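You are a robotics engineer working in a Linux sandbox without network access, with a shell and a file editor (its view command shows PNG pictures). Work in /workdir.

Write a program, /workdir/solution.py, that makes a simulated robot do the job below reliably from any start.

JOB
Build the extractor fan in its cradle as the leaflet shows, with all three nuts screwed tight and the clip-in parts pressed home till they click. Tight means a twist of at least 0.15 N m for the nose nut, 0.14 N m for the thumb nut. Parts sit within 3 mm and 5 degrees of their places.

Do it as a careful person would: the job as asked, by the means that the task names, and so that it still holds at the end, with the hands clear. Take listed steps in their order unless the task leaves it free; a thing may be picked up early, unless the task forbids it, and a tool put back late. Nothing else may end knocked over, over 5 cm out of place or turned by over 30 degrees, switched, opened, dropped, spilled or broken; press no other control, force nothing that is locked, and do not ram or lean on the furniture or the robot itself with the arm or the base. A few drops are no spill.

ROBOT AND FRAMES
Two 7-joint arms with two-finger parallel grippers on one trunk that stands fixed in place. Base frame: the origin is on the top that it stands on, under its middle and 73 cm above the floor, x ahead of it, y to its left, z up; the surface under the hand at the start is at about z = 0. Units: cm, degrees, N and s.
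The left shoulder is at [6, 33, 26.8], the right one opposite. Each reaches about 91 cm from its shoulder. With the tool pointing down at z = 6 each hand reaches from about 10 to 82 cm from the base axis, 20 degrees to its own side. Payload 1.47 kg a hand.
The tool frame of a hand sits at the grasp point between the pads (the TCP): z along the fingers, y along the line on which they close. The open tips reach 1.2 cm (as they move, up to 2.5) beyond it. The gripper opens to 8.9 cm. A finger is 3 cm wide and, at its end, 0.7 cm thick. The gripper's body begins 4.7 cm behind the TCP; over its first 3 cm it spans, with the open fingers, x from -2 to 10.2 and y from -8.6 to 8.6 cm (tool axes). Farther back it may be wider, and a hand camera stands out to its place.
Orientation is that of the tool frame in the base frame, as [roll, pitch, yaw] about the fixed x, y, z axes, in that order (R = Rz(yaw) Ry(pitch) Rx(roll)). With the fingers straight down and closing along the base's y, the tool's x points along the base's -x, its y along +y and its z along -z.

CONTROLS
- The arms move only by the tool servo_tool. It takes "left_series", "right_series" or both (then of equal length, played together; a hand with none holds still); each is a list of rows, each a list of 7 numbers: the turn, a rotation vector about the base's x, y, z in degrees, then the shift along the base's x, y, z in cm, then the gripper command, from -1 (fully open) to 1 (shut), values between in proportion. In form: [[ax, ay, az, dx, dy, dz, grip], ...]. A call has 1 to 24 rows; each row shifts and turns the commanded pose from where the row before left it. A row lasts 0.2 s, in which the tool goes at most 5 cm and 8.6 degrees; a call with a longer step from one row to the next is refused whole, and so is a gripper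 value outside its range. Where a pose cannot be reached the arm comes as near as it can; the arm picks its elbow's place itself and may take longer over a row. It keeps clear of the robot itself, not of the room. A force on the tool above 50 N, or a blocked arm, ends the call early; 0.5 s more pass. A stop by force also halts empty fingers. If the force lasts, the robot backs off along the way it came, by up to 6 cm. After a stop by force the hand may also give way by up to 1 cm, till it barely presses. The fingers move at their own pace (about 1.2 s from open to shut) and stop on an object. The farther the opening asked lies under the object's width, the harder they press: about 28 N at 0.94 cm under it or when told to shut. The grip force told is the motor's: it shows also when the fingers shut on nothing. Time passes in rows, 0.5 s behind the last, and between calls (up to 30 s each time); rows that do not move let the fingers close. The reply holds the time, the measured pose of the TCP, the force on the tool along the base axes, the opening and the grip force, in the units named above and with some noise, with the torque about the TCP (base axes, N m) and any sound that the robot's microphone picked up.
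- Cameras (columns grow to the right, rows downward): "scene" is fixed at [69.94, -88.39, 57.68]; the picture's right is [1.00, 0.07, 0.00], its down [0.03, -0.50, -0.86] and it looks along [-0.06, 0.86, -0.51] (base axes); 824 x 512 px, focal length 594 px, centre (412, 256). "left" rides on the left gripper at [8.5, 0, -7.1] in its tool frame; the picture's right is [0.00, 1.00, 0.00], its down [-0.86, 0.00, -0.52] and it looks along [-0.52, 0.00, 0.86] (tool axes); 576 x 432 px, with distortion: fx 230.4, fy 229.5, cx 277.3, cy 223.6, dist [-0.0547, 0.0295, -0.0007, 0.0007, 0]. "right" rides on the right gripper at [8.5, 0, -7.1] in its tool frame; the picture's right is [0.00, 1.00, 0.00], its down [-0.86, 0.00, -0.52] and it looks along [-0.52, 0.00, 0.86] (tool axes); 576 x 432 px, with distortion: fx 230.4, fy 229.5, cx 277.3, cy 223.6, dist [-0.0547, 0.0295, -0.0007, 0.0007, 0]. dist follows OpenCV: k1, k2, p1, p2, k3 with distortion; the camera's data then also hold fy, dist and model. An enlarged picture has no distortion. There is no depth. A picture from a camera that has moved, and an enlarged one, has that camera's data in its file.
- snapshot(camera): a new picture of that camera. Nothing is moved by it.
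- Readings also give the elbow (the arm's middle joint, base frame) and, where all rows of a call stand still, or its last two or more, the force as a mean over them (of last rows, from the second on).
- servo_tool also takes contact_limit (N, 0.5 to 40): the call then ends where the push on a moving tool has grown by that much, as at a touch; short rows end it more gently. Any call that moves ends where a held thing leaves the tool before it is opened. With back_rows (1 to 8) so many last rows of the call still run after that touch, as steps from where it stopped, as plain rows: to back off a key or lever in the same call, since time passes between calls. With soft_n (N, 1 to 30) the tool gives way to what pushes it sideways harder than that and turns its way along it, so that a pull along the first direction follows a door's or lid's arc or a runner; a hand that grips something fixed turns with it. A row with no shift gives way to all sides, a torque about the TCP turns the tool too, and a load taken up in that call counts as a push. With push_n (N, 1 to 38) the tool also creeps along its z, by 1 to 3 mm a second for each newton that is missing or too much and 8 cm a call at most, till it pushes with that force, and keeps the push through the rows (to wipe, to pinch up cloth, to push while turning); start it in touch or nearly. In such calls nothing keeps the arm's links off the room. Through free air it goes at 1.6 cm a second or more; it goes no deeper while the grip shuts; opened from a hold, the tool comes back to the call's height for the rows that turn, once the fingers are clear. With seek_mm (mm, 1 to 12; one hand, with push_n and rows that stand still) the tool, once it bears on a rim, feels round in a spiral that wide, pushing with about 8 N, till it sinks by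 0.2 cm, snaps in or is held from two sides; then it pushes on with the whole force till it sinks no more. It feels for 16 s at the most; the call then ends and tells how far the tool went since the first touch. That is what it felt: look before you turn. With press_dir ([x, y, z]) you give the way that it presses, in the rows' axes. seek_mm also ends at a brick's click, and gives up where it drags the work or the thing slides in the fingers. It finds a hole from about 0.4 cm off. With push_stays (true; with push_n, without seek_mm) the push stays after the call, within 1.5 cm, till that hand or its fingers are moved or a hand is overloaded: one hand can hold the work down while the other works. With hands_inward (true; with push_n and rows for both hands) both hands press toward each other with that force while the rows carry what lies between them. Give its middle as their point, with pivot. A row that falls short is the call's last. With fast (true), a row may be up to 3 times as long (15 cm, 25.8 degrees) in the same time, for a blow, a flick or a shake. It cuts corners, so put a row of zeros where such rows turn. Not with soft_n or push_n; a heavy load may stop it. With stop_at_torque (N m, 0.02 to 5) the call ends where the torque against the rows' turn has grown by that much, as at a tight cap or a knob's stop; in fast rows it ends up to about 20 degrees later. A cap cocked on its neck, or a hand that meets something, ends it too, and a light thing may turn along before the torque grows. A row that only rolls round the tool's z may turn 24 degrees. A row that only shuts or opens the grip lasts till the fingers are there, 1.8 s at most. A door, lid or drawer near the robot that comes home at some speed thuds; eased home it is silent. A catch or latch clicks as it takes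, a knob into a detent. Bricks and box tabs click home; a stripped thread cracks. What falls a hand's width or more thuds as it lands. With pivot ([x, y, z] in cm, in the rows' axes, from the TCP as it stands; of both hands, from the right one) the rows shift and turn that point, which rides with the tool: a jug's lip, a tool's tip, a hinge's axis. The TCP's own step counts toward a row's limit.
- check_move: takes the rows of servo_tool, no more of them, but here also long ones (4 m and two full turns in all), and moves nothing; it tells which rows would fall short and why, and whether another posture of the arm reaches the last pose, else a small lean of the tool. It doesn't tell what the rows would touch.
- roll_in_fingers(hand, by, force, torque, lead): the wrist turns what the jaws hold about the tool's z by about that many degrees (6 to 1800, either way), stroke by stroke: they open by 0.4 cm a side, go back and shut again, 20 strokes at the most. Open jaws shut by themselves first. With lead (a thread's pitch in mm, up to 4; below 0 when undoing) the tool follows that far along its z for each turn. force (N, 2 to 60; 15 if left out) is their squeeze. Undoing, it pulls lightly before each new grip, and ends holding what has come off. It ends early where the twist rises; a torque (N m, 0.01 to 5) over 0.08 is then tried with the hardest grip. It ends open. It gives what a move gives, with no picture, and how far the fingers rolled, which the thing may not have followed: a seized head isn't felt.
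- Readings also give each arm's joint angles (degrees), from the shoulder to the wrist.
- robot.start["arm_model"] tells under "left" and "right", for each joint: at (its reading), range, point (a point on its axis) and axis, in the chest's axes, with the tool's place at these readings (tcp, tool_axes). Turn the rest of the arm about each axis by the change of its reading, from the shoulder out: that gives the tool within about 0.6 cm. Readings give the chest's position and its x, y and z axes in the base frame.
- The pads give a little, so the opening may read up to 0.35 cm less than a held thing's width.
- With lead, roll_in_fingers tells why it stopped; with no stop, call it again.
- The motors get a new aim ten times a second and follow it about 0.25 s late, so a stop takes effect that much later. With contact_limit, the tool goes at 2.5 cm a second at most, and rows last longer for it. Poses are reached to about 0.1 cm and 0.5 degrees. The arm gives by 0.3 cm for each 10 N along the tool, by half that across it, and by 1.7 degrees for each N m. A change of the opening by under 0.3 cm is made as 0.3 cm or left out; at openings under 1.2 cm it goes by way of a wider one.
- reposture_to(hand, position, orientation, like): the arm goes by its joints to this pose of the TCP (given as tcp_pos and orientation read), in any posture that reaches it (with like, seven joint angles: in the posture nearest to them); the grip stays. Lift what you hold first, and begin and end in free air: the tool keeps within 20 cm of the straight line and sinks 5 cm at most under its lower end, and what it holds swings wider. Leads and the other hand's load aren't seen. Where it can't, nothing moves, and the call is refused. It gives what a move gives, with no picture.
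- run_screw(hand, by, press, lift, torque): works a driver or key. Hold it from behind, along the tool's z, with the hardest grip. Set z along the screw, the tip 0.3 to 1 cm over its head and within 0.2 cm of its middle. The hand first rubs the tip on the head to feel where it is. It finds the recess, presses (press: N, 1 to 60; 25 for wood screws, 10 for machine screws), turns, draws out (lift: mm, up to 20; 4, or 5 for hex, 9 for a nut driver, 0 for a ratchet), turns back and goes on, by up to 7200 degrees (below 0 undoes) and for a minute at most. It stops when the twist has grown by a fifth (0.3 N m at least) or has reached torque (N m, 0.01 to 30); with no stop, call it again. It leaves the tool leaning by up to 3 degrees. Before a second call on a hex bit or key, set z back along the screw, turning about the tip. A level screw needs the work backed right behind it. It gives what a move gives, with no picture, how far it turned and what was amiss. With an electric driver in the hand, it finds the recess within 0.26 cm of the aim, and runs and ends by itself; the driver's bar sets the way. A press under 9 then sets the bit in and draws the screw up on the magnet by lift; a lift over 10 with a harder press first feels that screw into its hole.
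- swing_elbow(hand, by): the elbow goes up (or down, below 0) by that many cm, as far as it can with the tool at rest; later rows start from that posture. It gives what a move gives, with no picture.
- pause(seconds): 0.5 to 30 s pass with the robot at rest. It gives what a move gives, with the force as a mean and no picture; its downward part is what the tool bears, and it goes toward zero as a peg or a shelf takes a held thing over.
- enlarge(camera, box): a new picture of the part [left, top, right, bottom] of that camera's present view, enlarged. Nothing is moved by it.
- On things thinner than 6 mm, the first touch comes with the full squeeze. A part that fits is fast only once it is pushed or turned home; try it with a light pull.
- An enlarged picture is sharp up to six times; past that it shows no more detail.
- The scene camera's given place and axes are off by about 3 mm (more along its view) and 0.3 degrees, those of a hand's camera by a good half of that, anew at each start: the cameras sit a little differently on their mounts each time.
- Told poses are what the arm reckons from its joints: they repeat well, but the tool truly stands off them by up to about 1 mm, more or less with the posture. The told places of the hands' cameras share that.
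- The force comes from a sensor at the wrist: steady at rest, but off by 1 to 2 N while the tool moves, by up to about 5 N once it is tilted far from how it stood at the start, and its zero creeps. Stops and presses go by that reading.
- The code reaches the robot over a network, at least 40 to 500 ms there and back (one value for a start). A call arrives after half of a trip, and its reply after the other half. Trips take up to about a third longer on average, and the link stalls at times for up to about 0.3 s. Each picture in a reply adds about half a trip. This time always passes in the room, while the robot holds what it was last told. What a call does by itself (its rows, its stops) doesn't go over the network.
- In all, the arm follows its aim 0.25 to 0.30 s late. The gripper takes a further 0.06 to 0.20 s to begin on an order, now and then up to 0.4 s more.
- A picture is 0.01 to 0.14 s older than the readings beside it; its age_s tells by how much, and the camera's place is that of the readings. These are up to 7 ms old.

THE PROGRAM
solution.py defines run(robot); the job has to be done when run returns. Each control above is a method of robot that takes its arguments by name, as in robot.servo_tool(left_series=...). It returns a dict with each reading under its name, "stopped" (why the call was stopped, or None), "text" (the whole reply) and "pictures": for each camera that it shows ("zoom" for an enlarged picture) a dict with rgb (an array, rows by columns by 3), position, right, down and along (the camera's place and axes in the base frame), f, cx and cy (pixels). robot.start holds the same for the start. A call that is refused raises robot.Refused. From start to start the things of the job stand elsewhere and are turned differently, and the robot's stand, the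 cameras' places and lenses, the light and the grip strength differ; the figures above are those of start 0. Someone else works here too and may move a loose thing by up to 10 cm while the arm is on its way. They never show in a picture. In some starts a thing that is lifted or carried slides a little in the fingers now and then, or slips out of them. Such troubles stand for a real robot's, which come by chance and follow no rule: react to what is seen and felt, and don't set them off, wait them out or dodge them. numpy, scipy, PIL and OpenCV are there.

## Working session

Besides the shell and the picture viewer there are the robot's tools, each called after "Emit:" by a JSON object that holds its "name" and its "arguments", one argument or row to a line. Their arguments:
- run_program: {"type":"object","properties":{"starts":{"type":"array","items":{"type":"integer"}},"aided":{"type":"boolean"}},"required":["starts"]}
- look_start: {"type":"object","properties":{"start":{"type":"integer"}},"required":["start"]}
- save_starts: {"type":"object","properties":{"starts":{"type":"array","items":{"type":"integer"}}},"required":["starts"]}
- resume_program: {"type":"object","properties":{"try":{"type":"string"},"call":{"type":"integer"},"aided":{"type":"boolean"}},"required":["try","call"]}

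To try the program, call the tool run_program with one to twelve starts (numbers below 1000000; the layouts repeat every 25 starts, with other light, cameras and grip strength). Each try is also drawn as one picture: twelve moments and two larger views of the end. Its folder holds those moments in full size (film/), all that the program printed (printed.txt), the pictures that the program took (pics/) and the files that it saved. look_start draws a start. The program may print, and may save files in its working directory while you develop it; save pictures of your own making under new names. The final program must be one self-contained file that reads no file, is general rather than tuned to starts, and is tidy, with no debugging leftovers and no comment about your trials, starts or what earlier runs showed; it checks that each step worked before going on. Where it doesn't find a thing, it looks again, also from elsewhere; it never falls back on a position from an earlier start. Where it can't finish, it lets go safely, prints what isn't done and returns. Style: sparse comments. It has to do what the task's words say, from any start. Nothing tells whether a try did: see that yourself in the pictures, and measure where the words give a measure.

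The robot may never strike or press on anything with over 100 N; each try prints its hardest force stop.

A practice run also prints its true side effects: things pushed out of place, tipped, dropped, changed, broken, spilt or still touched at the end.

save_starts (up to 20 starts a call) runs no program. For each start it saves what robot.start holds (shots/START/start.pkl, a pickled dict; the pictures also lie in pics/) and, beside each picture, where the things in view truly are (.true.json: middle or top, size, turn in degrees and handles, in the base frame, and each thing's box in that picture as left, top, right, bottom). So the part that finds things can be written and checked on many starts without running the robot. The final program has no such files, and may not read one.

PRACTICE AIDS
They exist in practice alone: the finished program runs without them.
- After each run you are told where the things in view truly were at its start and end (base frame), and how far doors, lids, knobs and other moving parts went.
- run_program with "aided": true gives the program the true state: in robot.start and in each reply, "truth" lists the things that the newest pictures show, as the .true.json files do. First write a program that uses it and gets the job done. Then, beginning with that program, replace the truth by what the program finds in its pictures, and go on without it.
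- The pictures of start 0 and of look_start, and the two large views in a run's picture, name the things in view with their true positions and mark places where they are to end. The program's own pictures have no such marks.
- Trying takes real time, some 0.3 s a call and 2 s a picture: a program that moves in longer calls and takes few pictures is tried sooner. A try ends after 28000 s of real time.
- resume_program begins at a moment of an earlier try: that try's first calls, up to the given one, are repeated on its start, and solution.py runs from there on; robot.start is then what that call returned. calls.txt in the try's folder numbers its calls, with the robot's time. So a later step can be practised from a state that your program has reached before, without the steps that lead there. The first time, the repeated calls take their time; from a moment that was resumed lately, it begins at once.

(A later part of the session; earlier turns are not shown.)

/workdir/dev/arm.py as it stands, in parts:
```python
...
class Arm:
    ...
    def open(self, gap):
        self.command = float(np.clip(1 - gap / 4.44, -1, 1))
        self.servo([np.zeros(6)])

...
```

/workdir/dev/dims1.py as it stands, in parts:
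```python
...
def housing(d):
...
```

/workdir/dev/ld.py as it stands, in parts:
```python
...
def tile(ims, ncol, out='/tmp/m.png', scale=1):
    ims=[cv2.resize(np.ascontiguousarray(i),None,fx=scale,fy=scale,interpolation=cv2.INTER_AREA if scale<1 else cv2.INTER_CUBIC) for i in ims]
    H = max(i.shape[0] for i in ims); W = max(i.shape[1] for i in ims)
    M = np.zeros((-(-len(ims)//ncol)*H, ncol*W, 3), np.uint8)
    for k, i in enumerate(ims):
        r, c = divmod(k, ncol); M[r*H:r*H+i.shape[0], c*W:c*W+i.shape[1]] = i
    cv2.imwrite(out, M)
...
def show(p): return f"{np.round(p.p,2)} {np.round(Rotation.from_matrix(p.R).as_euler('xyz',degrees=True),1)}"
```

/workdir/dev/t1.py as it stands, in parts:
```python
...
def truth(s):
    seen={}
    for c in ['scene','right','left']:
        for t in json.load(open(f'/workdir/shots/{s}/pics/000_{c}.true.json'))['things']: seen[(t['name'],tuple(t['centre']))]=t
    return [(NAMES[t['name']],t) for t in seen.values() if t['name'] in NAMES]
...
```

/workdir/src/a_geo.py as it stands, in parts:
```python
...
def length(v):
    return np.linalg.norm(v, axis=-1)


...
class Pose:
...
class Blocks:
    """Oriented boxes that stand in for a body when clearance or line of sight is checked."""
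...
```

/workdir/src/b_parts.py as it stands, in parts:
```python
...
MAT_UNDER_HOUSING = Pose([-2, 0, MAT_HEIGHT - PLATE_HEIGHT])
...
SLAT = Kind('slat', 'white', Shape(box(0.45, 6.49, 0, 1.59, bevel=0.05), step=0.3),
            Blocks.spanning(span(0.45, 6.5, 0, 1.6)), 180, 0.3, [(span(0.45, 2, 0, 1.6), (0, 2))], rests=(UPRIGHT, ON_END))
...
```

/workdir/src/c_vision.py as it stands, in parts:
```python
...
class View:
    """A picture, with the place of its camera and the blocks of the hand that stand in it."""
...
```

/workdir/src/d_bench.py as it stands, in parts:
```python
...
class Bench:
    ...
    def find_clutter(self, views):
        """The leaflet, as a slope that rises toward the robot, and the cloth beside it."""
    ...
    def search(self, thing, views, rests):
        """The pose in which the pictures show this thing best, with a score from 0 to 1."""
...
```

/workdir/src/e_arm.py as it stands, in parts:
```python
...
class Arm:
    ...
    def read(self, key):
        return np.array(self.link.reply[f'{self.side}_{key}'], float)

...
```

```bash
cd /workdir && cat src/e_arm.py src/f_job.py src/z_dev.txt dev/e11.py dev/ld.py dev/t1.py dev/t2.py
```

```text
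# ---------------------------------------------------------------- the arms

class Trouble(Exception):
    """A step didn't go as expected; the job looks again and tries anew."""


class Link:
    """The robot, its latest readings, and a count of the clicks that it has heard."""

    def __init__(self, robot):
        self.robot, self.reply, self.clicks = robot, robot.start, 0

    def call(self, name, **arguments):
        self.reply = {**self.reply, **getattr(self.robot, name)(**arguments)}
        heard = [line for line in self.reply['text'].splitlines() if line.startswith('heard')]
        self.clicks += any('snap' in line or 'click' in line for line in heard)
        note_call(name, arguments, self.reply, heard)  # dev
        return self.reply


def tip_reach(gap):
    return np.sqrt(5.5 ** 2 - (gap / 2 - 0.93) ** 2) - 3.03


def fingers(gap):
    g, tip = gap / 2, tip_reach(gap)
    return Blocks.spanning((-1.55, 1.55, g, g + 0.65, tip - 3.9, tip), (-0.8, 0.8, g, g + 1.15, tip - 3.9, tip - 1.3),
                           (-1.55, 1.55, g, g + 1.6, tip - 5.3, tip - 3.9),
                           (-1.5, 1.5, g, g + 3.4, tip - 8, tip - 5.3)).around(0, 180)


PALM = Blocks.spanning((-2.3, 2.3, -5.5, 5.5, -8, -4.5), (-4.2, 4.2, -5.5, 5.5, -18, -7.5), (-8, -4, -4, 4, -16, -8.6),
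                       (2, 11.2, -3.2, 3.2, -11, -5.1), (-5.5, 5.5, -5.5, 5.5, -30, -18))
STILL = np.zeros(6)


class Arm:
    def __init__(self, link, side):
        self.link, self.side, self.sign = link, side, 1 if side == 'left' else -1
        start = link.robot.start
        model, chest = start['arm_model'][side], np.array(start['chest position'])
        self.home, self.axes = np.array(model['at']), unit(np.array(model['axis']))
        self.pivots = np.array(model['point']) + chest
        self.zero = Pose(model['tcp'] + chest, Rotation.from_matrix(np.transpose(model['tool_axes'])).as_matrix())
        self.shoulder = self.pivots[0]
        self.offset, self.skew = np.zeros(3), Pose()
        self.lens = View(start['pictures'][side])
        self.mount = self.pose.inv() * self.lens.cam
        self.command, self.solved = -1.0, {}
        self.held = self.hold = None

    def read(self, key):
        return np.array(self.link.reply[f'{self.side}_{key}'], float)

    @property
    def pose(self):
        R = Rotation.from_euler('xyz', self.read('orientation'), degrees=True).as_matrix()
        return Pose(self.read('tcp_pos') + self.offset, R)

    @property
    def gap(self):
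        return float(self.read('finger_gap'))

    def forward(self, q):
        """The tool's pose, and each joint's place and axis."""
        R, p, pivots, axes = EYE, 0, [], []
        for pivot, axis, spin in zip(self.pivots, self.axes,
                                     Rotation.from_rotvec(self.axes * np.radians(q - self.home)[:, None]).as_matrix()):
            pivots.append(R @ pivot + p)
            axes.append(R @ axis)
            R = R @ spin
            p = pivots[-1] - R @ pivot
        return Pose(p, R) * self.zero, np.array(pivots), np.array(axes)

    def solve(self, pose):
        """Joint angles with the elbow straight up, or None where the pose is not within easy reach."""
        key = np.round(np.r_[pose.p, 20 * pose.R.ravel()], 1).tobytes()
        if key not in self.solved:
            self.solved[key] = self._solve(pose)
        return self.solved[key]

    def _solve(self, pose):
        wrist = pose([0, 0, -24.5]) - self.shoulder
        if length(wrist) > 73:
            return None
        bearing = -self.sign * np.degrees(np.arctan2(wrist[1], wrist[0]))
        q = np.array([bearing, 15, 0, 95, 0, 70, wrap(bearing - 180 + self.sign * Pose(R=pose.R @ DOWN).yaw)])
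        free = [0, 1, 3, 4, 5, 6]
        for _ in range(16):
            now, pivots, axes = self.forward(q)
            error = now.step_to(pose) / [30, 30, 30, 1, 1, 1]
            if np.abs(error).max() < 1e-3:
                q[6] = wrap(q[6])
                easy = 34 < q[3] < 160 and abs(q[4]) < 110 and 15 < q[5] < 160 and abs(q[6]) < 150 and abs(q[1]) < 100
                return q if easy else None
            J = np.c_[np.cross(axes, now.p - pivots) / 30, axes].T[:, free]
            step = np.degrees(np.linalg.solve(J.T @ J + 1e-3 * np.eye(6), J.T @ error))
            q[free] += step * min(1, 25 / np.abs(step).max())
        return None

    def forearm(self, q):
        elbow, wrist = self.forward(q)[1][3:5]
        along = unit(wrist - elbow)
        across = unit(np.cross(along, Z))
        return Blocks((elbow + wrist) / 2, [length(wrist - elbow) / 2 + 5, 6, 6], [along, across, np.cross(along, across)])

    def servo(self, rows, **options):
        """Plays rows of (turn, shift); tells whether they ran to their end."""
        rows = [[float(v) for v in row] + [self.command] for row in rows]
        for i in range(0, len(rows), 24):
            if self.link.call('servo_tool', **{f'{self.side}_series': rows[i:i + 24]}, **options)['stopped']:
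                return False
        return True

    def move(self, pose, step=3.0, **options):
        shift, rotation = pose.p - self.pose.p, np.degrees(turn_between(self.pose.R, pose.R))
        n = int(np.ceil(max(length(shift) / step, length(rotation) / 7, 1e-6)))
        return self.servo([np.r_[rotation, shift] / n] * n, **options)

    def shift(self, by, step=3.0, **options):
        return self.move(self.pose.shifted(by), step, **options)

    def swing(self, pose):
        """Goes by the joints, which also puts the elbow up again."""
        angles = Rotation.from_matrix(pose.R).as_euler('xyz', degrees=True)
        try:
            return not self.link.call('reposture_to', hand=self.side, position=(pose.p - self.offset).tolist(),
                                      orientation=angles.tolist(), like=self.solve(pose).tolist())['stopped']
        except self.link.robot.Refused:
            note('refused', show(pose))  # dev
            return self.move(pose)

    def set_gap(self, gap):
        self.command = float(np.clip(1 - gap / 4.44, -1, 1))
        self.servo([STILL])

    def look(self, points, margin=0.5):
        """An enlarged picture that holds these points."""
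        self.lens.cam, size = self.pose * self.mount, self.lens.size
        points = np.atleast_2d(points)
        uv = self.lens.project(points)
        pad = margin * self.lens.f[0] / max(self.lens.cam.local(points)[:, 2].min(), 5)
        low, high = np.clip(uv.min(0) - pad, 0, size), np.clip(uv.max(0) + pad, 0, size)
        half = size / 2 * np.clip(((high - low) / size).max(), 1 / 6, 1)
        middle = np.clip((low + high) / 2, half, size - half)
        frame = [int(round(v)) for v in np.r_[middle - half, middle + half]]
        picture = self.link.call('enlarge', camera=self.side, box=frame)['pictures']['zoom']
        view = View(picture, (fingers(self.gap) + PALM[:1]).at(self.pose))
        view.cam = (view.cam * self.skew).shifted(self.offset)
        return view

    def viewpoints(self, target, eye):
        """Tool poses that put the camera at the eye with the target in free view, the most upright first."""
        sight, poses = unit(target - eye), []
        for yaw, slant in product(range(0, 360, 20), (12, 25)):
            y = unit(np.cross(sight, turn(Z, yaw) @ X))
            z = turn(y, slant) @ sight
            R = np.c_[np.cross(y, z), y, z]
            cost = angle(z, -Z) + slant + 12 * abs(y[0]) + 0.06 * abs(wrap(yaw))
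            poses.append((cost, Pose(eye - R @ self.mount.p, R)))
        return [pose for _, pose in sorted(poses, key=lambda c: c[0])]


# ---------------------------------------------------------------- getting about and looking

def square(middle, hx, hy):
    return middle + CORNERS[::2] * [hx, hy, 0]


class Worker:
    def __init__(self, robot):
        self.link, self.bench = Link(robot), Bench()
        self.arms = [Arm(self.link, side) for side in ('left', 'right')]

    def other(self, arm):
        return self.arms[arm is self.arms[0]]

    def arms_for(self, point):
        return sorted(self.arms, key=lambda arm: length(point - arm.shoulder))

    def hand(self, arm):
        """The hand with what it holds, in the tool's frame."""
        blocks = fingers(arm.gap) + PALM
        return blocks + arm.held.kind.body.at(arm.hold.inv()) if arm.held else blocks

    def reachable(self, arm, pose, height):
        """The pose raised to a height, and drawn toward the shoulder as far as that needs."""
        inward = unit((arm.shoulder - pose.p) * [1, 1, 0])
        raised = (pose.shifted(max(height - pose.p[2], 0) * Z + k * inward) for k in range(0, 14, 2))
        return next((p for p in raised if arm.solve(p) is not None), None)

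    def travel(self, arm, goal):
        """From free air to free air, as low as the way allows."""
        obstacles, hand, now = self.bench.obstacles(arm.held), self.hand(arm), arm.pose

        def room(poses):
            return min(hand.at(pose).clearance(obstacles, 3.0) for pose in poses)
        step, joints = now.step_to(goal), arm.read('joint angles')
        enough = min(2.5, room([now, goal]) - 0.05)
        if length(step[:3]) < 15 and np.abs(joints - arm.solve(goal)).max() < 35 and abs(joints[2]) < 12 and \
                room(now.nudged(step * k) for k in np.linspace(0, 1, 8)) >= enough:
            arrived = arm.move(goal)
        else:
            for height in (0, 12, 16, 20, 24, 28, 33, 38):
                a = now if now.p[2] >= height else self.reachable(arm, now, height) or now.shifted((height - now.p[2]) * Z)
                b = self.reachable(arm, goal, height) or goal
                first = joints if a is now or arm.solve(a) is None else arm.solve(a)
                if room(arm.forward(q)[0] for q in np.linspace(first, arm.solve(b), 20)) > 2.5:
                    break
            arrived = ((a is now or arm.move(a)) and arm.swing(b) and (length(b.p - goal.p) < 0.1 or arm.move(goal)))
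        if not arrived:
            raise Trouble(f'the {arm.side} arm was stopped on its way')

    def park(self, arm):
        rest = Pose([34, 50 * arm.sign, 34], turn(Z, 130 * arm.sign) @ DOWN)
        if length(arm.pose.p - rest.p) > 3:
            self.travel(arm, rest)

    def go(self, arm, goal):
        self.park(self.other(arm))
        self.travel(arm, goal)

    def view_from(self, eye, points, arms=None, margin=0.5):
        target = np.atleast_2d(points).mean(0)
        obstacles = self.bench.obstacles()
        for nearer in (0, 0.15, 0.3):
            for arm in arms or self.arms_for(target):
                for pose in arm.viewpoints(target, eye + nearer * (arm.shoulder - eye) * [1, 1, 0]):
                    q = arm.solve(pose)
                    if q is not None and (self.hand(arm).at(pose) + arm.forearm(q)).clearance(obstacles, 3) > 2.5:
                        self.go(arm, pose)
                        return arm.look(points, margin)
        raise Trouble('no place to look from')

    def find_station(self):
        """Finds the housing, and sets each hand's camera and reckoning by it."""
        bench, views = self.bench, [View(self.link.robot.start['pictures'][arm.side]) for arm in self.arms]
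        pose, match = bench.find_housing(views)
        for arm, yaw in product(self.arms, (90, 180)):
            if match < 0.5:
                arm.swing(Pose([45, 12 * arm.sign, 36], turn(Z, yaw * arm.sign) @ DOWN))
                pose, match = bench.find_housing([View(self.link.call('snapshot', camera=arm.side)['pictures'][arm.side])])
        if match < 0.5:
            raise Trouble('the housing is not to be seen')
        bench.housing.pose, bench.mat.pose = pose, pose * MAT_UNDER_HOUSING
        found = []
        for arm in self.arms:
            views = []
            for yaw, lean in ((45, 0), (160, 15), (270, -10)):
                R = turn(Z, arm.sign * yaw) @ turn(Y, lean) @ DOWN
                eye = pose([-2.5, 0, 0]) - 30 * R @ turn(Y, -20) @ Z
                self.go(arm, self.reachable(arm, Pose(eye - R @ arm.mount.p, R), 0))
                views.append(arm.look(pose(square(-2.5 * X, 10.5, 8))))
            seen, arm.skew = fit_camera(pose, views, Blocks())
            if fit(HOUSING.shape, seen, views, [0.08], belief(0.01, 0.01))[1] < 0.6:
                raise Trouble('the pictures of the housing disagree')
            found.append(seen)
        pose = found[0].nudged(found[0].step_to(found[1]) / 2)
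        bench.housing.pose = Pose(pose.p, turn(Z, pose.yaw))
        bench.mat.pose = bench.housing.pose * MAT_UNDER_HOUSING
        for arm, seen in zip(self.arms, found):
            arm.offset = pose.p - seen.p

    def scan(self, middle, turned=0):
        """Two pictures of a patch of the bench, from different sides."""
        ways = [turn(Z, turned) @ [k * 10, k * 4, 0] + 35 * Z for k in (1, -1)]
        return [self.view_from(middle + way, square(middle, 12.5, 17), margin=0) for way in ways]

    def cells(self):
        return [self.bench.mat.pose([x, y, 0]) for x, y in ((-13, -31), (10, -31), (10, 0), (-13, 0), (-13, 31), (10, 31))]


# ---- dev hooks
import pickle, time, sys, os
np.set_printoptions(precision=2, suppress=True, linewidth=170)
LEVEL = 1
def show(p): return f"{np.round(p.p,2)} {np.round(Rotation.from_matrix(p.R).as_euler('xyz',degrees=True),1)}"
LOG = open('log.txt', 'w')
def note(*a, level=1): print(*a, file=LOG, flush=True)
def note_call(name, arguments, reply, heard):
    if reply.get('stopped') and name != 'enlarge': note('    stopped:', reply['stopped'][:110])
    if heard: note('   ', heard)
def pack(v): return dict(rgb=v.image.astype(np.uint8), position=v.cam.p, right=v.cam.R[:,0], down=v.cam.R[:,1], along=v.cam.R[:,2], f=v.f[0], fy=v.f[1], cx=v.centre[0]+.5, cy=v.centre[1]+.5, hand=(v.hand.mid, v.hand.half, v.hand.axes))
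def run(robot):
    w = Worker(robot); w.find_station()
    V = [v for c in w.cells() for v in w.scan(c)]
    pickle.dump(((w.bench.housing.pose.p, w.bench.housing.pose.R), [pack(v) for v in V]), open('log.pkl', 'wb'))
import pickle, glob, json, sys, time
for _f in sorted(glob.glob('/workdir/src/[a-z]_*.py')): exec(compile(open(_f).read(), _f, 'exec'))
np.set_printoptions(precision=2, suppress=True, linewidth=170)
def tile(ims, ncol, out='/tmp/m.png', scale=1):
    ims=[cv2.resize(np.ascontiguousarray(i),None,fx=scale,fy=scale,interpolation=cv2.INTER_AREA if scale<1 else cv2.INTER_CUBIC) for i in ims]
    H = max(i.shape[0] for i in ims); W = max(i.shape[1] for i in ims)
    M = np.zeros((-(-len(ims)//ncol)*H, ncol*W, 3), np.uint8)
    for k, i in enumerate(ims):
        r, c = divmod(k, ncol); M[r*H:r*H+i.shape[0], c*W:c*W+i.shape[1]] = i
    cv2.imwrite(out, M)
def draw(shape, pose, view, others=Blocks(), im=None, size=12):
    im = view.image.astype(np.uint8)[:, :, ::-1].copy() if im is None else im
    P, N, d, _, w = view.edges(shape, pose, 0.1, others)
    for p, dd, ww in zip(view.project(P), d, w):
        cv2.circle(im, (int(round(p[0]*16)), int(round(p[1]*16))), size, (0, 255, 0) if ww > 0.4 else (0, 0, 255), -1, cv2.LINE_AA, 4)
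    return im
def show(p): return f"{np.round(p.p,2)} {np.round(Rotation.from_matrix(p.R).as_euler('xyz',degrees=True),1)}"
exec(open('/workdir/dev/ld.py').read())
NAMES={'fan motor':MOTOR,'motor hood':HOOD,'grille slat':SLAT,**{k.name:k for k in KIT}}
def truth(s):
    seen={}
    for c in ['scene','right','left']:
        for t in json.load(open(f'/workdir/shots/{s}/pics/000_{c}.true.json'))['things']: seen[(t['name'],tuple(t['centre']))]=t
    return [(NAMES[t['name']],t) for t in seen.values() if t['name'] in NAMES]
def survey(s,what='survey'):
    return [(l[0],View(l[2])) for l in pickle.load(open(f'/workdir/runs/015_start{s}/log.pkl','rb')) if l[1]==what]
if __name__=='__main__':
  import collections
  D=collections.defaultdict(list)
  for s in range(12):
    H=np.array([55.3-5*(s in(4,10)),-7.5-5*(s==10),7.1]); T=truth(s)
    for side,v in survey(s):
        G=np.stack(np.meshgrid(np.arange(-28,17,.5),np.arange(-50,50,.5),[-5.9]),-1).reshape(-1,3)
        ok=v.shows(G+H); on=(abs(G[:,0]+2)<15)&(abs(G[:,1])<42); off=((abs(G[:,0]+2)>16.5)|(abs(G[:,1])>43))&(abs(G[:,1])>25)
        L=np.log(v.colours(G+H)+8); F=lambda L: np.stack([L[...,2]-L[...,0],L[...,1]-(L[...,0]+L[...,2])/2,L.mean(-1)],-1)
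        m=np.median(F(L[ok&on&(abs(G[:,1])>12)]),0); w=np.median(F(L[ok&off]),0)
        D['matabs'].append(m[None]); D['woodmed'].append((w-m)[None])
        D['mat'].append(F(L[ok&on&(abs(G[:,1])>33)])[::20]-m); D['wood'].append(F(L[ok&off&(G[:,1]>0)])[::20]-m)
        for k,t in T:
            c=np.array(t['centre']); 
            if k is not MOTOR: c[2]=t['foot_top_z'][1]-.15
            else: c[2]-=1.5
            r={FRAME:7.1,IMPELLER:1,HOOD:1.5,COVER:1.5,MOTOR:1.7}.get(k,.25)
            a=np.radians(np.arange(4)*90+t['yaw']); P=c+r*np.c_[np.cos(a),np.sin(a),0*a]
            if v.shows(P).all() and length(c[:2]-H[:2])>12: D[k.name].append(F(np.log(v.colours(P)+8))-m)
  for k,a in D.items():
    a=np.concatenate(a); print(f'{k:15s}',len(a),'b',np.percentile(a[:,0],[3,25,50,75,97]),'g',np.percentile(a[:,1],[3,50,97]),'l',np.percentile(a[:,2],[3,25,50,75,97]))
exec(open('/workdir/dev/t1.py').read().split("if __name__")[0])
VERB=len(sys.argv)==2
def note(*a,level=1):
    if level<=1 or VERB: print(*a)
for s in map(int,sys.argv[1:]):
    b=Bench(); H=Pose([55.3-5*(s in(4,10)),-7.5-5*(s==10),7.1]); b.housing.pose=H; b.mat.pose=H*MAT_UNDER_HOUSING
    log=pickle.load(open(f'/workdir/runs/015_start{s}/log.pkl','rb'))
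    V=[View(l[2],Blocks.spanning(*[(-1.6,1.6,a*4.4,a*8,-6,1.3) if a>0 else (-1.6,1.6,-8,-4.4,-6,1.3) for a in(1,-1)]).at(Pose(*l[3][:2]))) for l in log if l[1]=='survey']
    CAL=pickle.load(open('/workdir/dev/cal.pkl','rb'))
    for v,l in zip(V,[l for l in log if l[1]=='survey']):
        c=CAL[s,l[0]]; v.cam=(v.cam*Pose(c[2],c[3])).shifted(H.p-c[0])
    T=truth(s); out=[]; t0=time.time()
    for th in b.things:
        sc,p=b.search(th,V,th.kind.rests[:1+(th.kind is SLAT)])
        if p is None: out.append(f'{th.kind.name} NONE'); continue
        if sc>0.3: th.pose=p
        c=p(th.kind.middle); tt=min([t for k,t in T if k is th.kind],key=lambda t:length(t['centre']-c))
        e=length(tt['centre']-c); dt=p.tilt-tt['tilt']
        if th.kind is SLAT and e>3 and sc>.6: continue
        if e>.35 or sc<.6 or abs(dt)>4 or VERB: out.append(f"{th.kind.name} score {sc:.2f} err {e:.2f} tilt {p.tilt:.0f}/{tt['tilt']} at {tt['centre']}")
    print('start',s,round(time.time()-t0,1),'s'); print('\n'.join('   '+o for o in out))
```

```bash
cd /workdir && ls runs/017_start0 && cat runs/017_start0/log.txt; cat > dev/t5.py <<'EOF'
exec(open('/workdir/dev/t1.py').read().split("if __name__")[0])
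VERB='-v' in sys.argv
def note(*a,level=1):
    if level<=1 or VERB: print(*a)
def load(s):
    f=sorted(glob.glob(f'/workdir/runs/01[78]_start{s}/log.pkl'))[-1]
    H,P=pickle.load(open(f,'rb'))
    b=Bench(); b.housing.pose=Pose(*H); b.mat.pose=b.housing.pose*MAT_UNDER_HOUSING
    return b,[View(p,Blocks(*p['hand'])) for p in P]
def one(s):
    b,V=load(s); T=truth(s); out=[]; t0=time.time()
    for th in b.things:
        sc,p=b.search(th,V,th.kind.rests[:1+(th.kind is SLAT)])
        if p is None: out.append(f'{th.kind.name} NONE'); continue
        if sc>0.3: th.pose=p
        c=p(th.kind.middle); tt=min([t for k,t in T if k is th.kind],key=lambda t:length(t['centre']-c))
        e=length(tt['centre']-c); dt=p.tilt-tt['tilt']
        if th.kind is SLAT and e>3 and sc>.6: continue
        if e>.35 or sc<.6 or abs(dt)>4 or VERB: out.append(f"{th.kind.name} score {sc:.2f} err {e:.2f} tilt {p.tilt:.0f}/{tt['tilt']} at {tt['centre']}")
    b.find_clutter(V)
    return f'start {s} {time.time()-t0:.1f}s housing {show(b.housing.pose)} clutter {len(b.clutter.mid)} {b.clutter.mid[:1]} {b.clutter.half[:1]}\n'+'\n'.join('   '+o for o in out)
if __name__=='__main__':
    from multiprocessing import Pool
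    S=[int(a) for a in sys.argv[1:] if a.isdigit()]
    cv2.setNumThreads(1)
    with Pool(2) as p:
        for r in p.imap(one,S): print(r,flush=True)
EOF
OMP_NUM_THREADS=1 python3 dev/t5.py 0; python3 - <<'EOF'
exec(open('/workdir/dev/t5.py').read().split("if __name__=='__main__':\n    from")[0])
b,V=load(0); tile([v.image.astype(np.uint8)[:,:,::-1] for v in V],4,scale=0.55); print(V[0].image.shape)
EOF
```

```text
calls.txt
film
film.png
log.pkl
log.txt
pics
printed.txt
solution.py
start 0 14.7s housing [55.29 -7.53  7.1 ] [0. 0. 0.] clutter 7 [[25.27  2.62 14.78]] [[ 1.   34.38 19.  ]]

(435, 576, 3)
```

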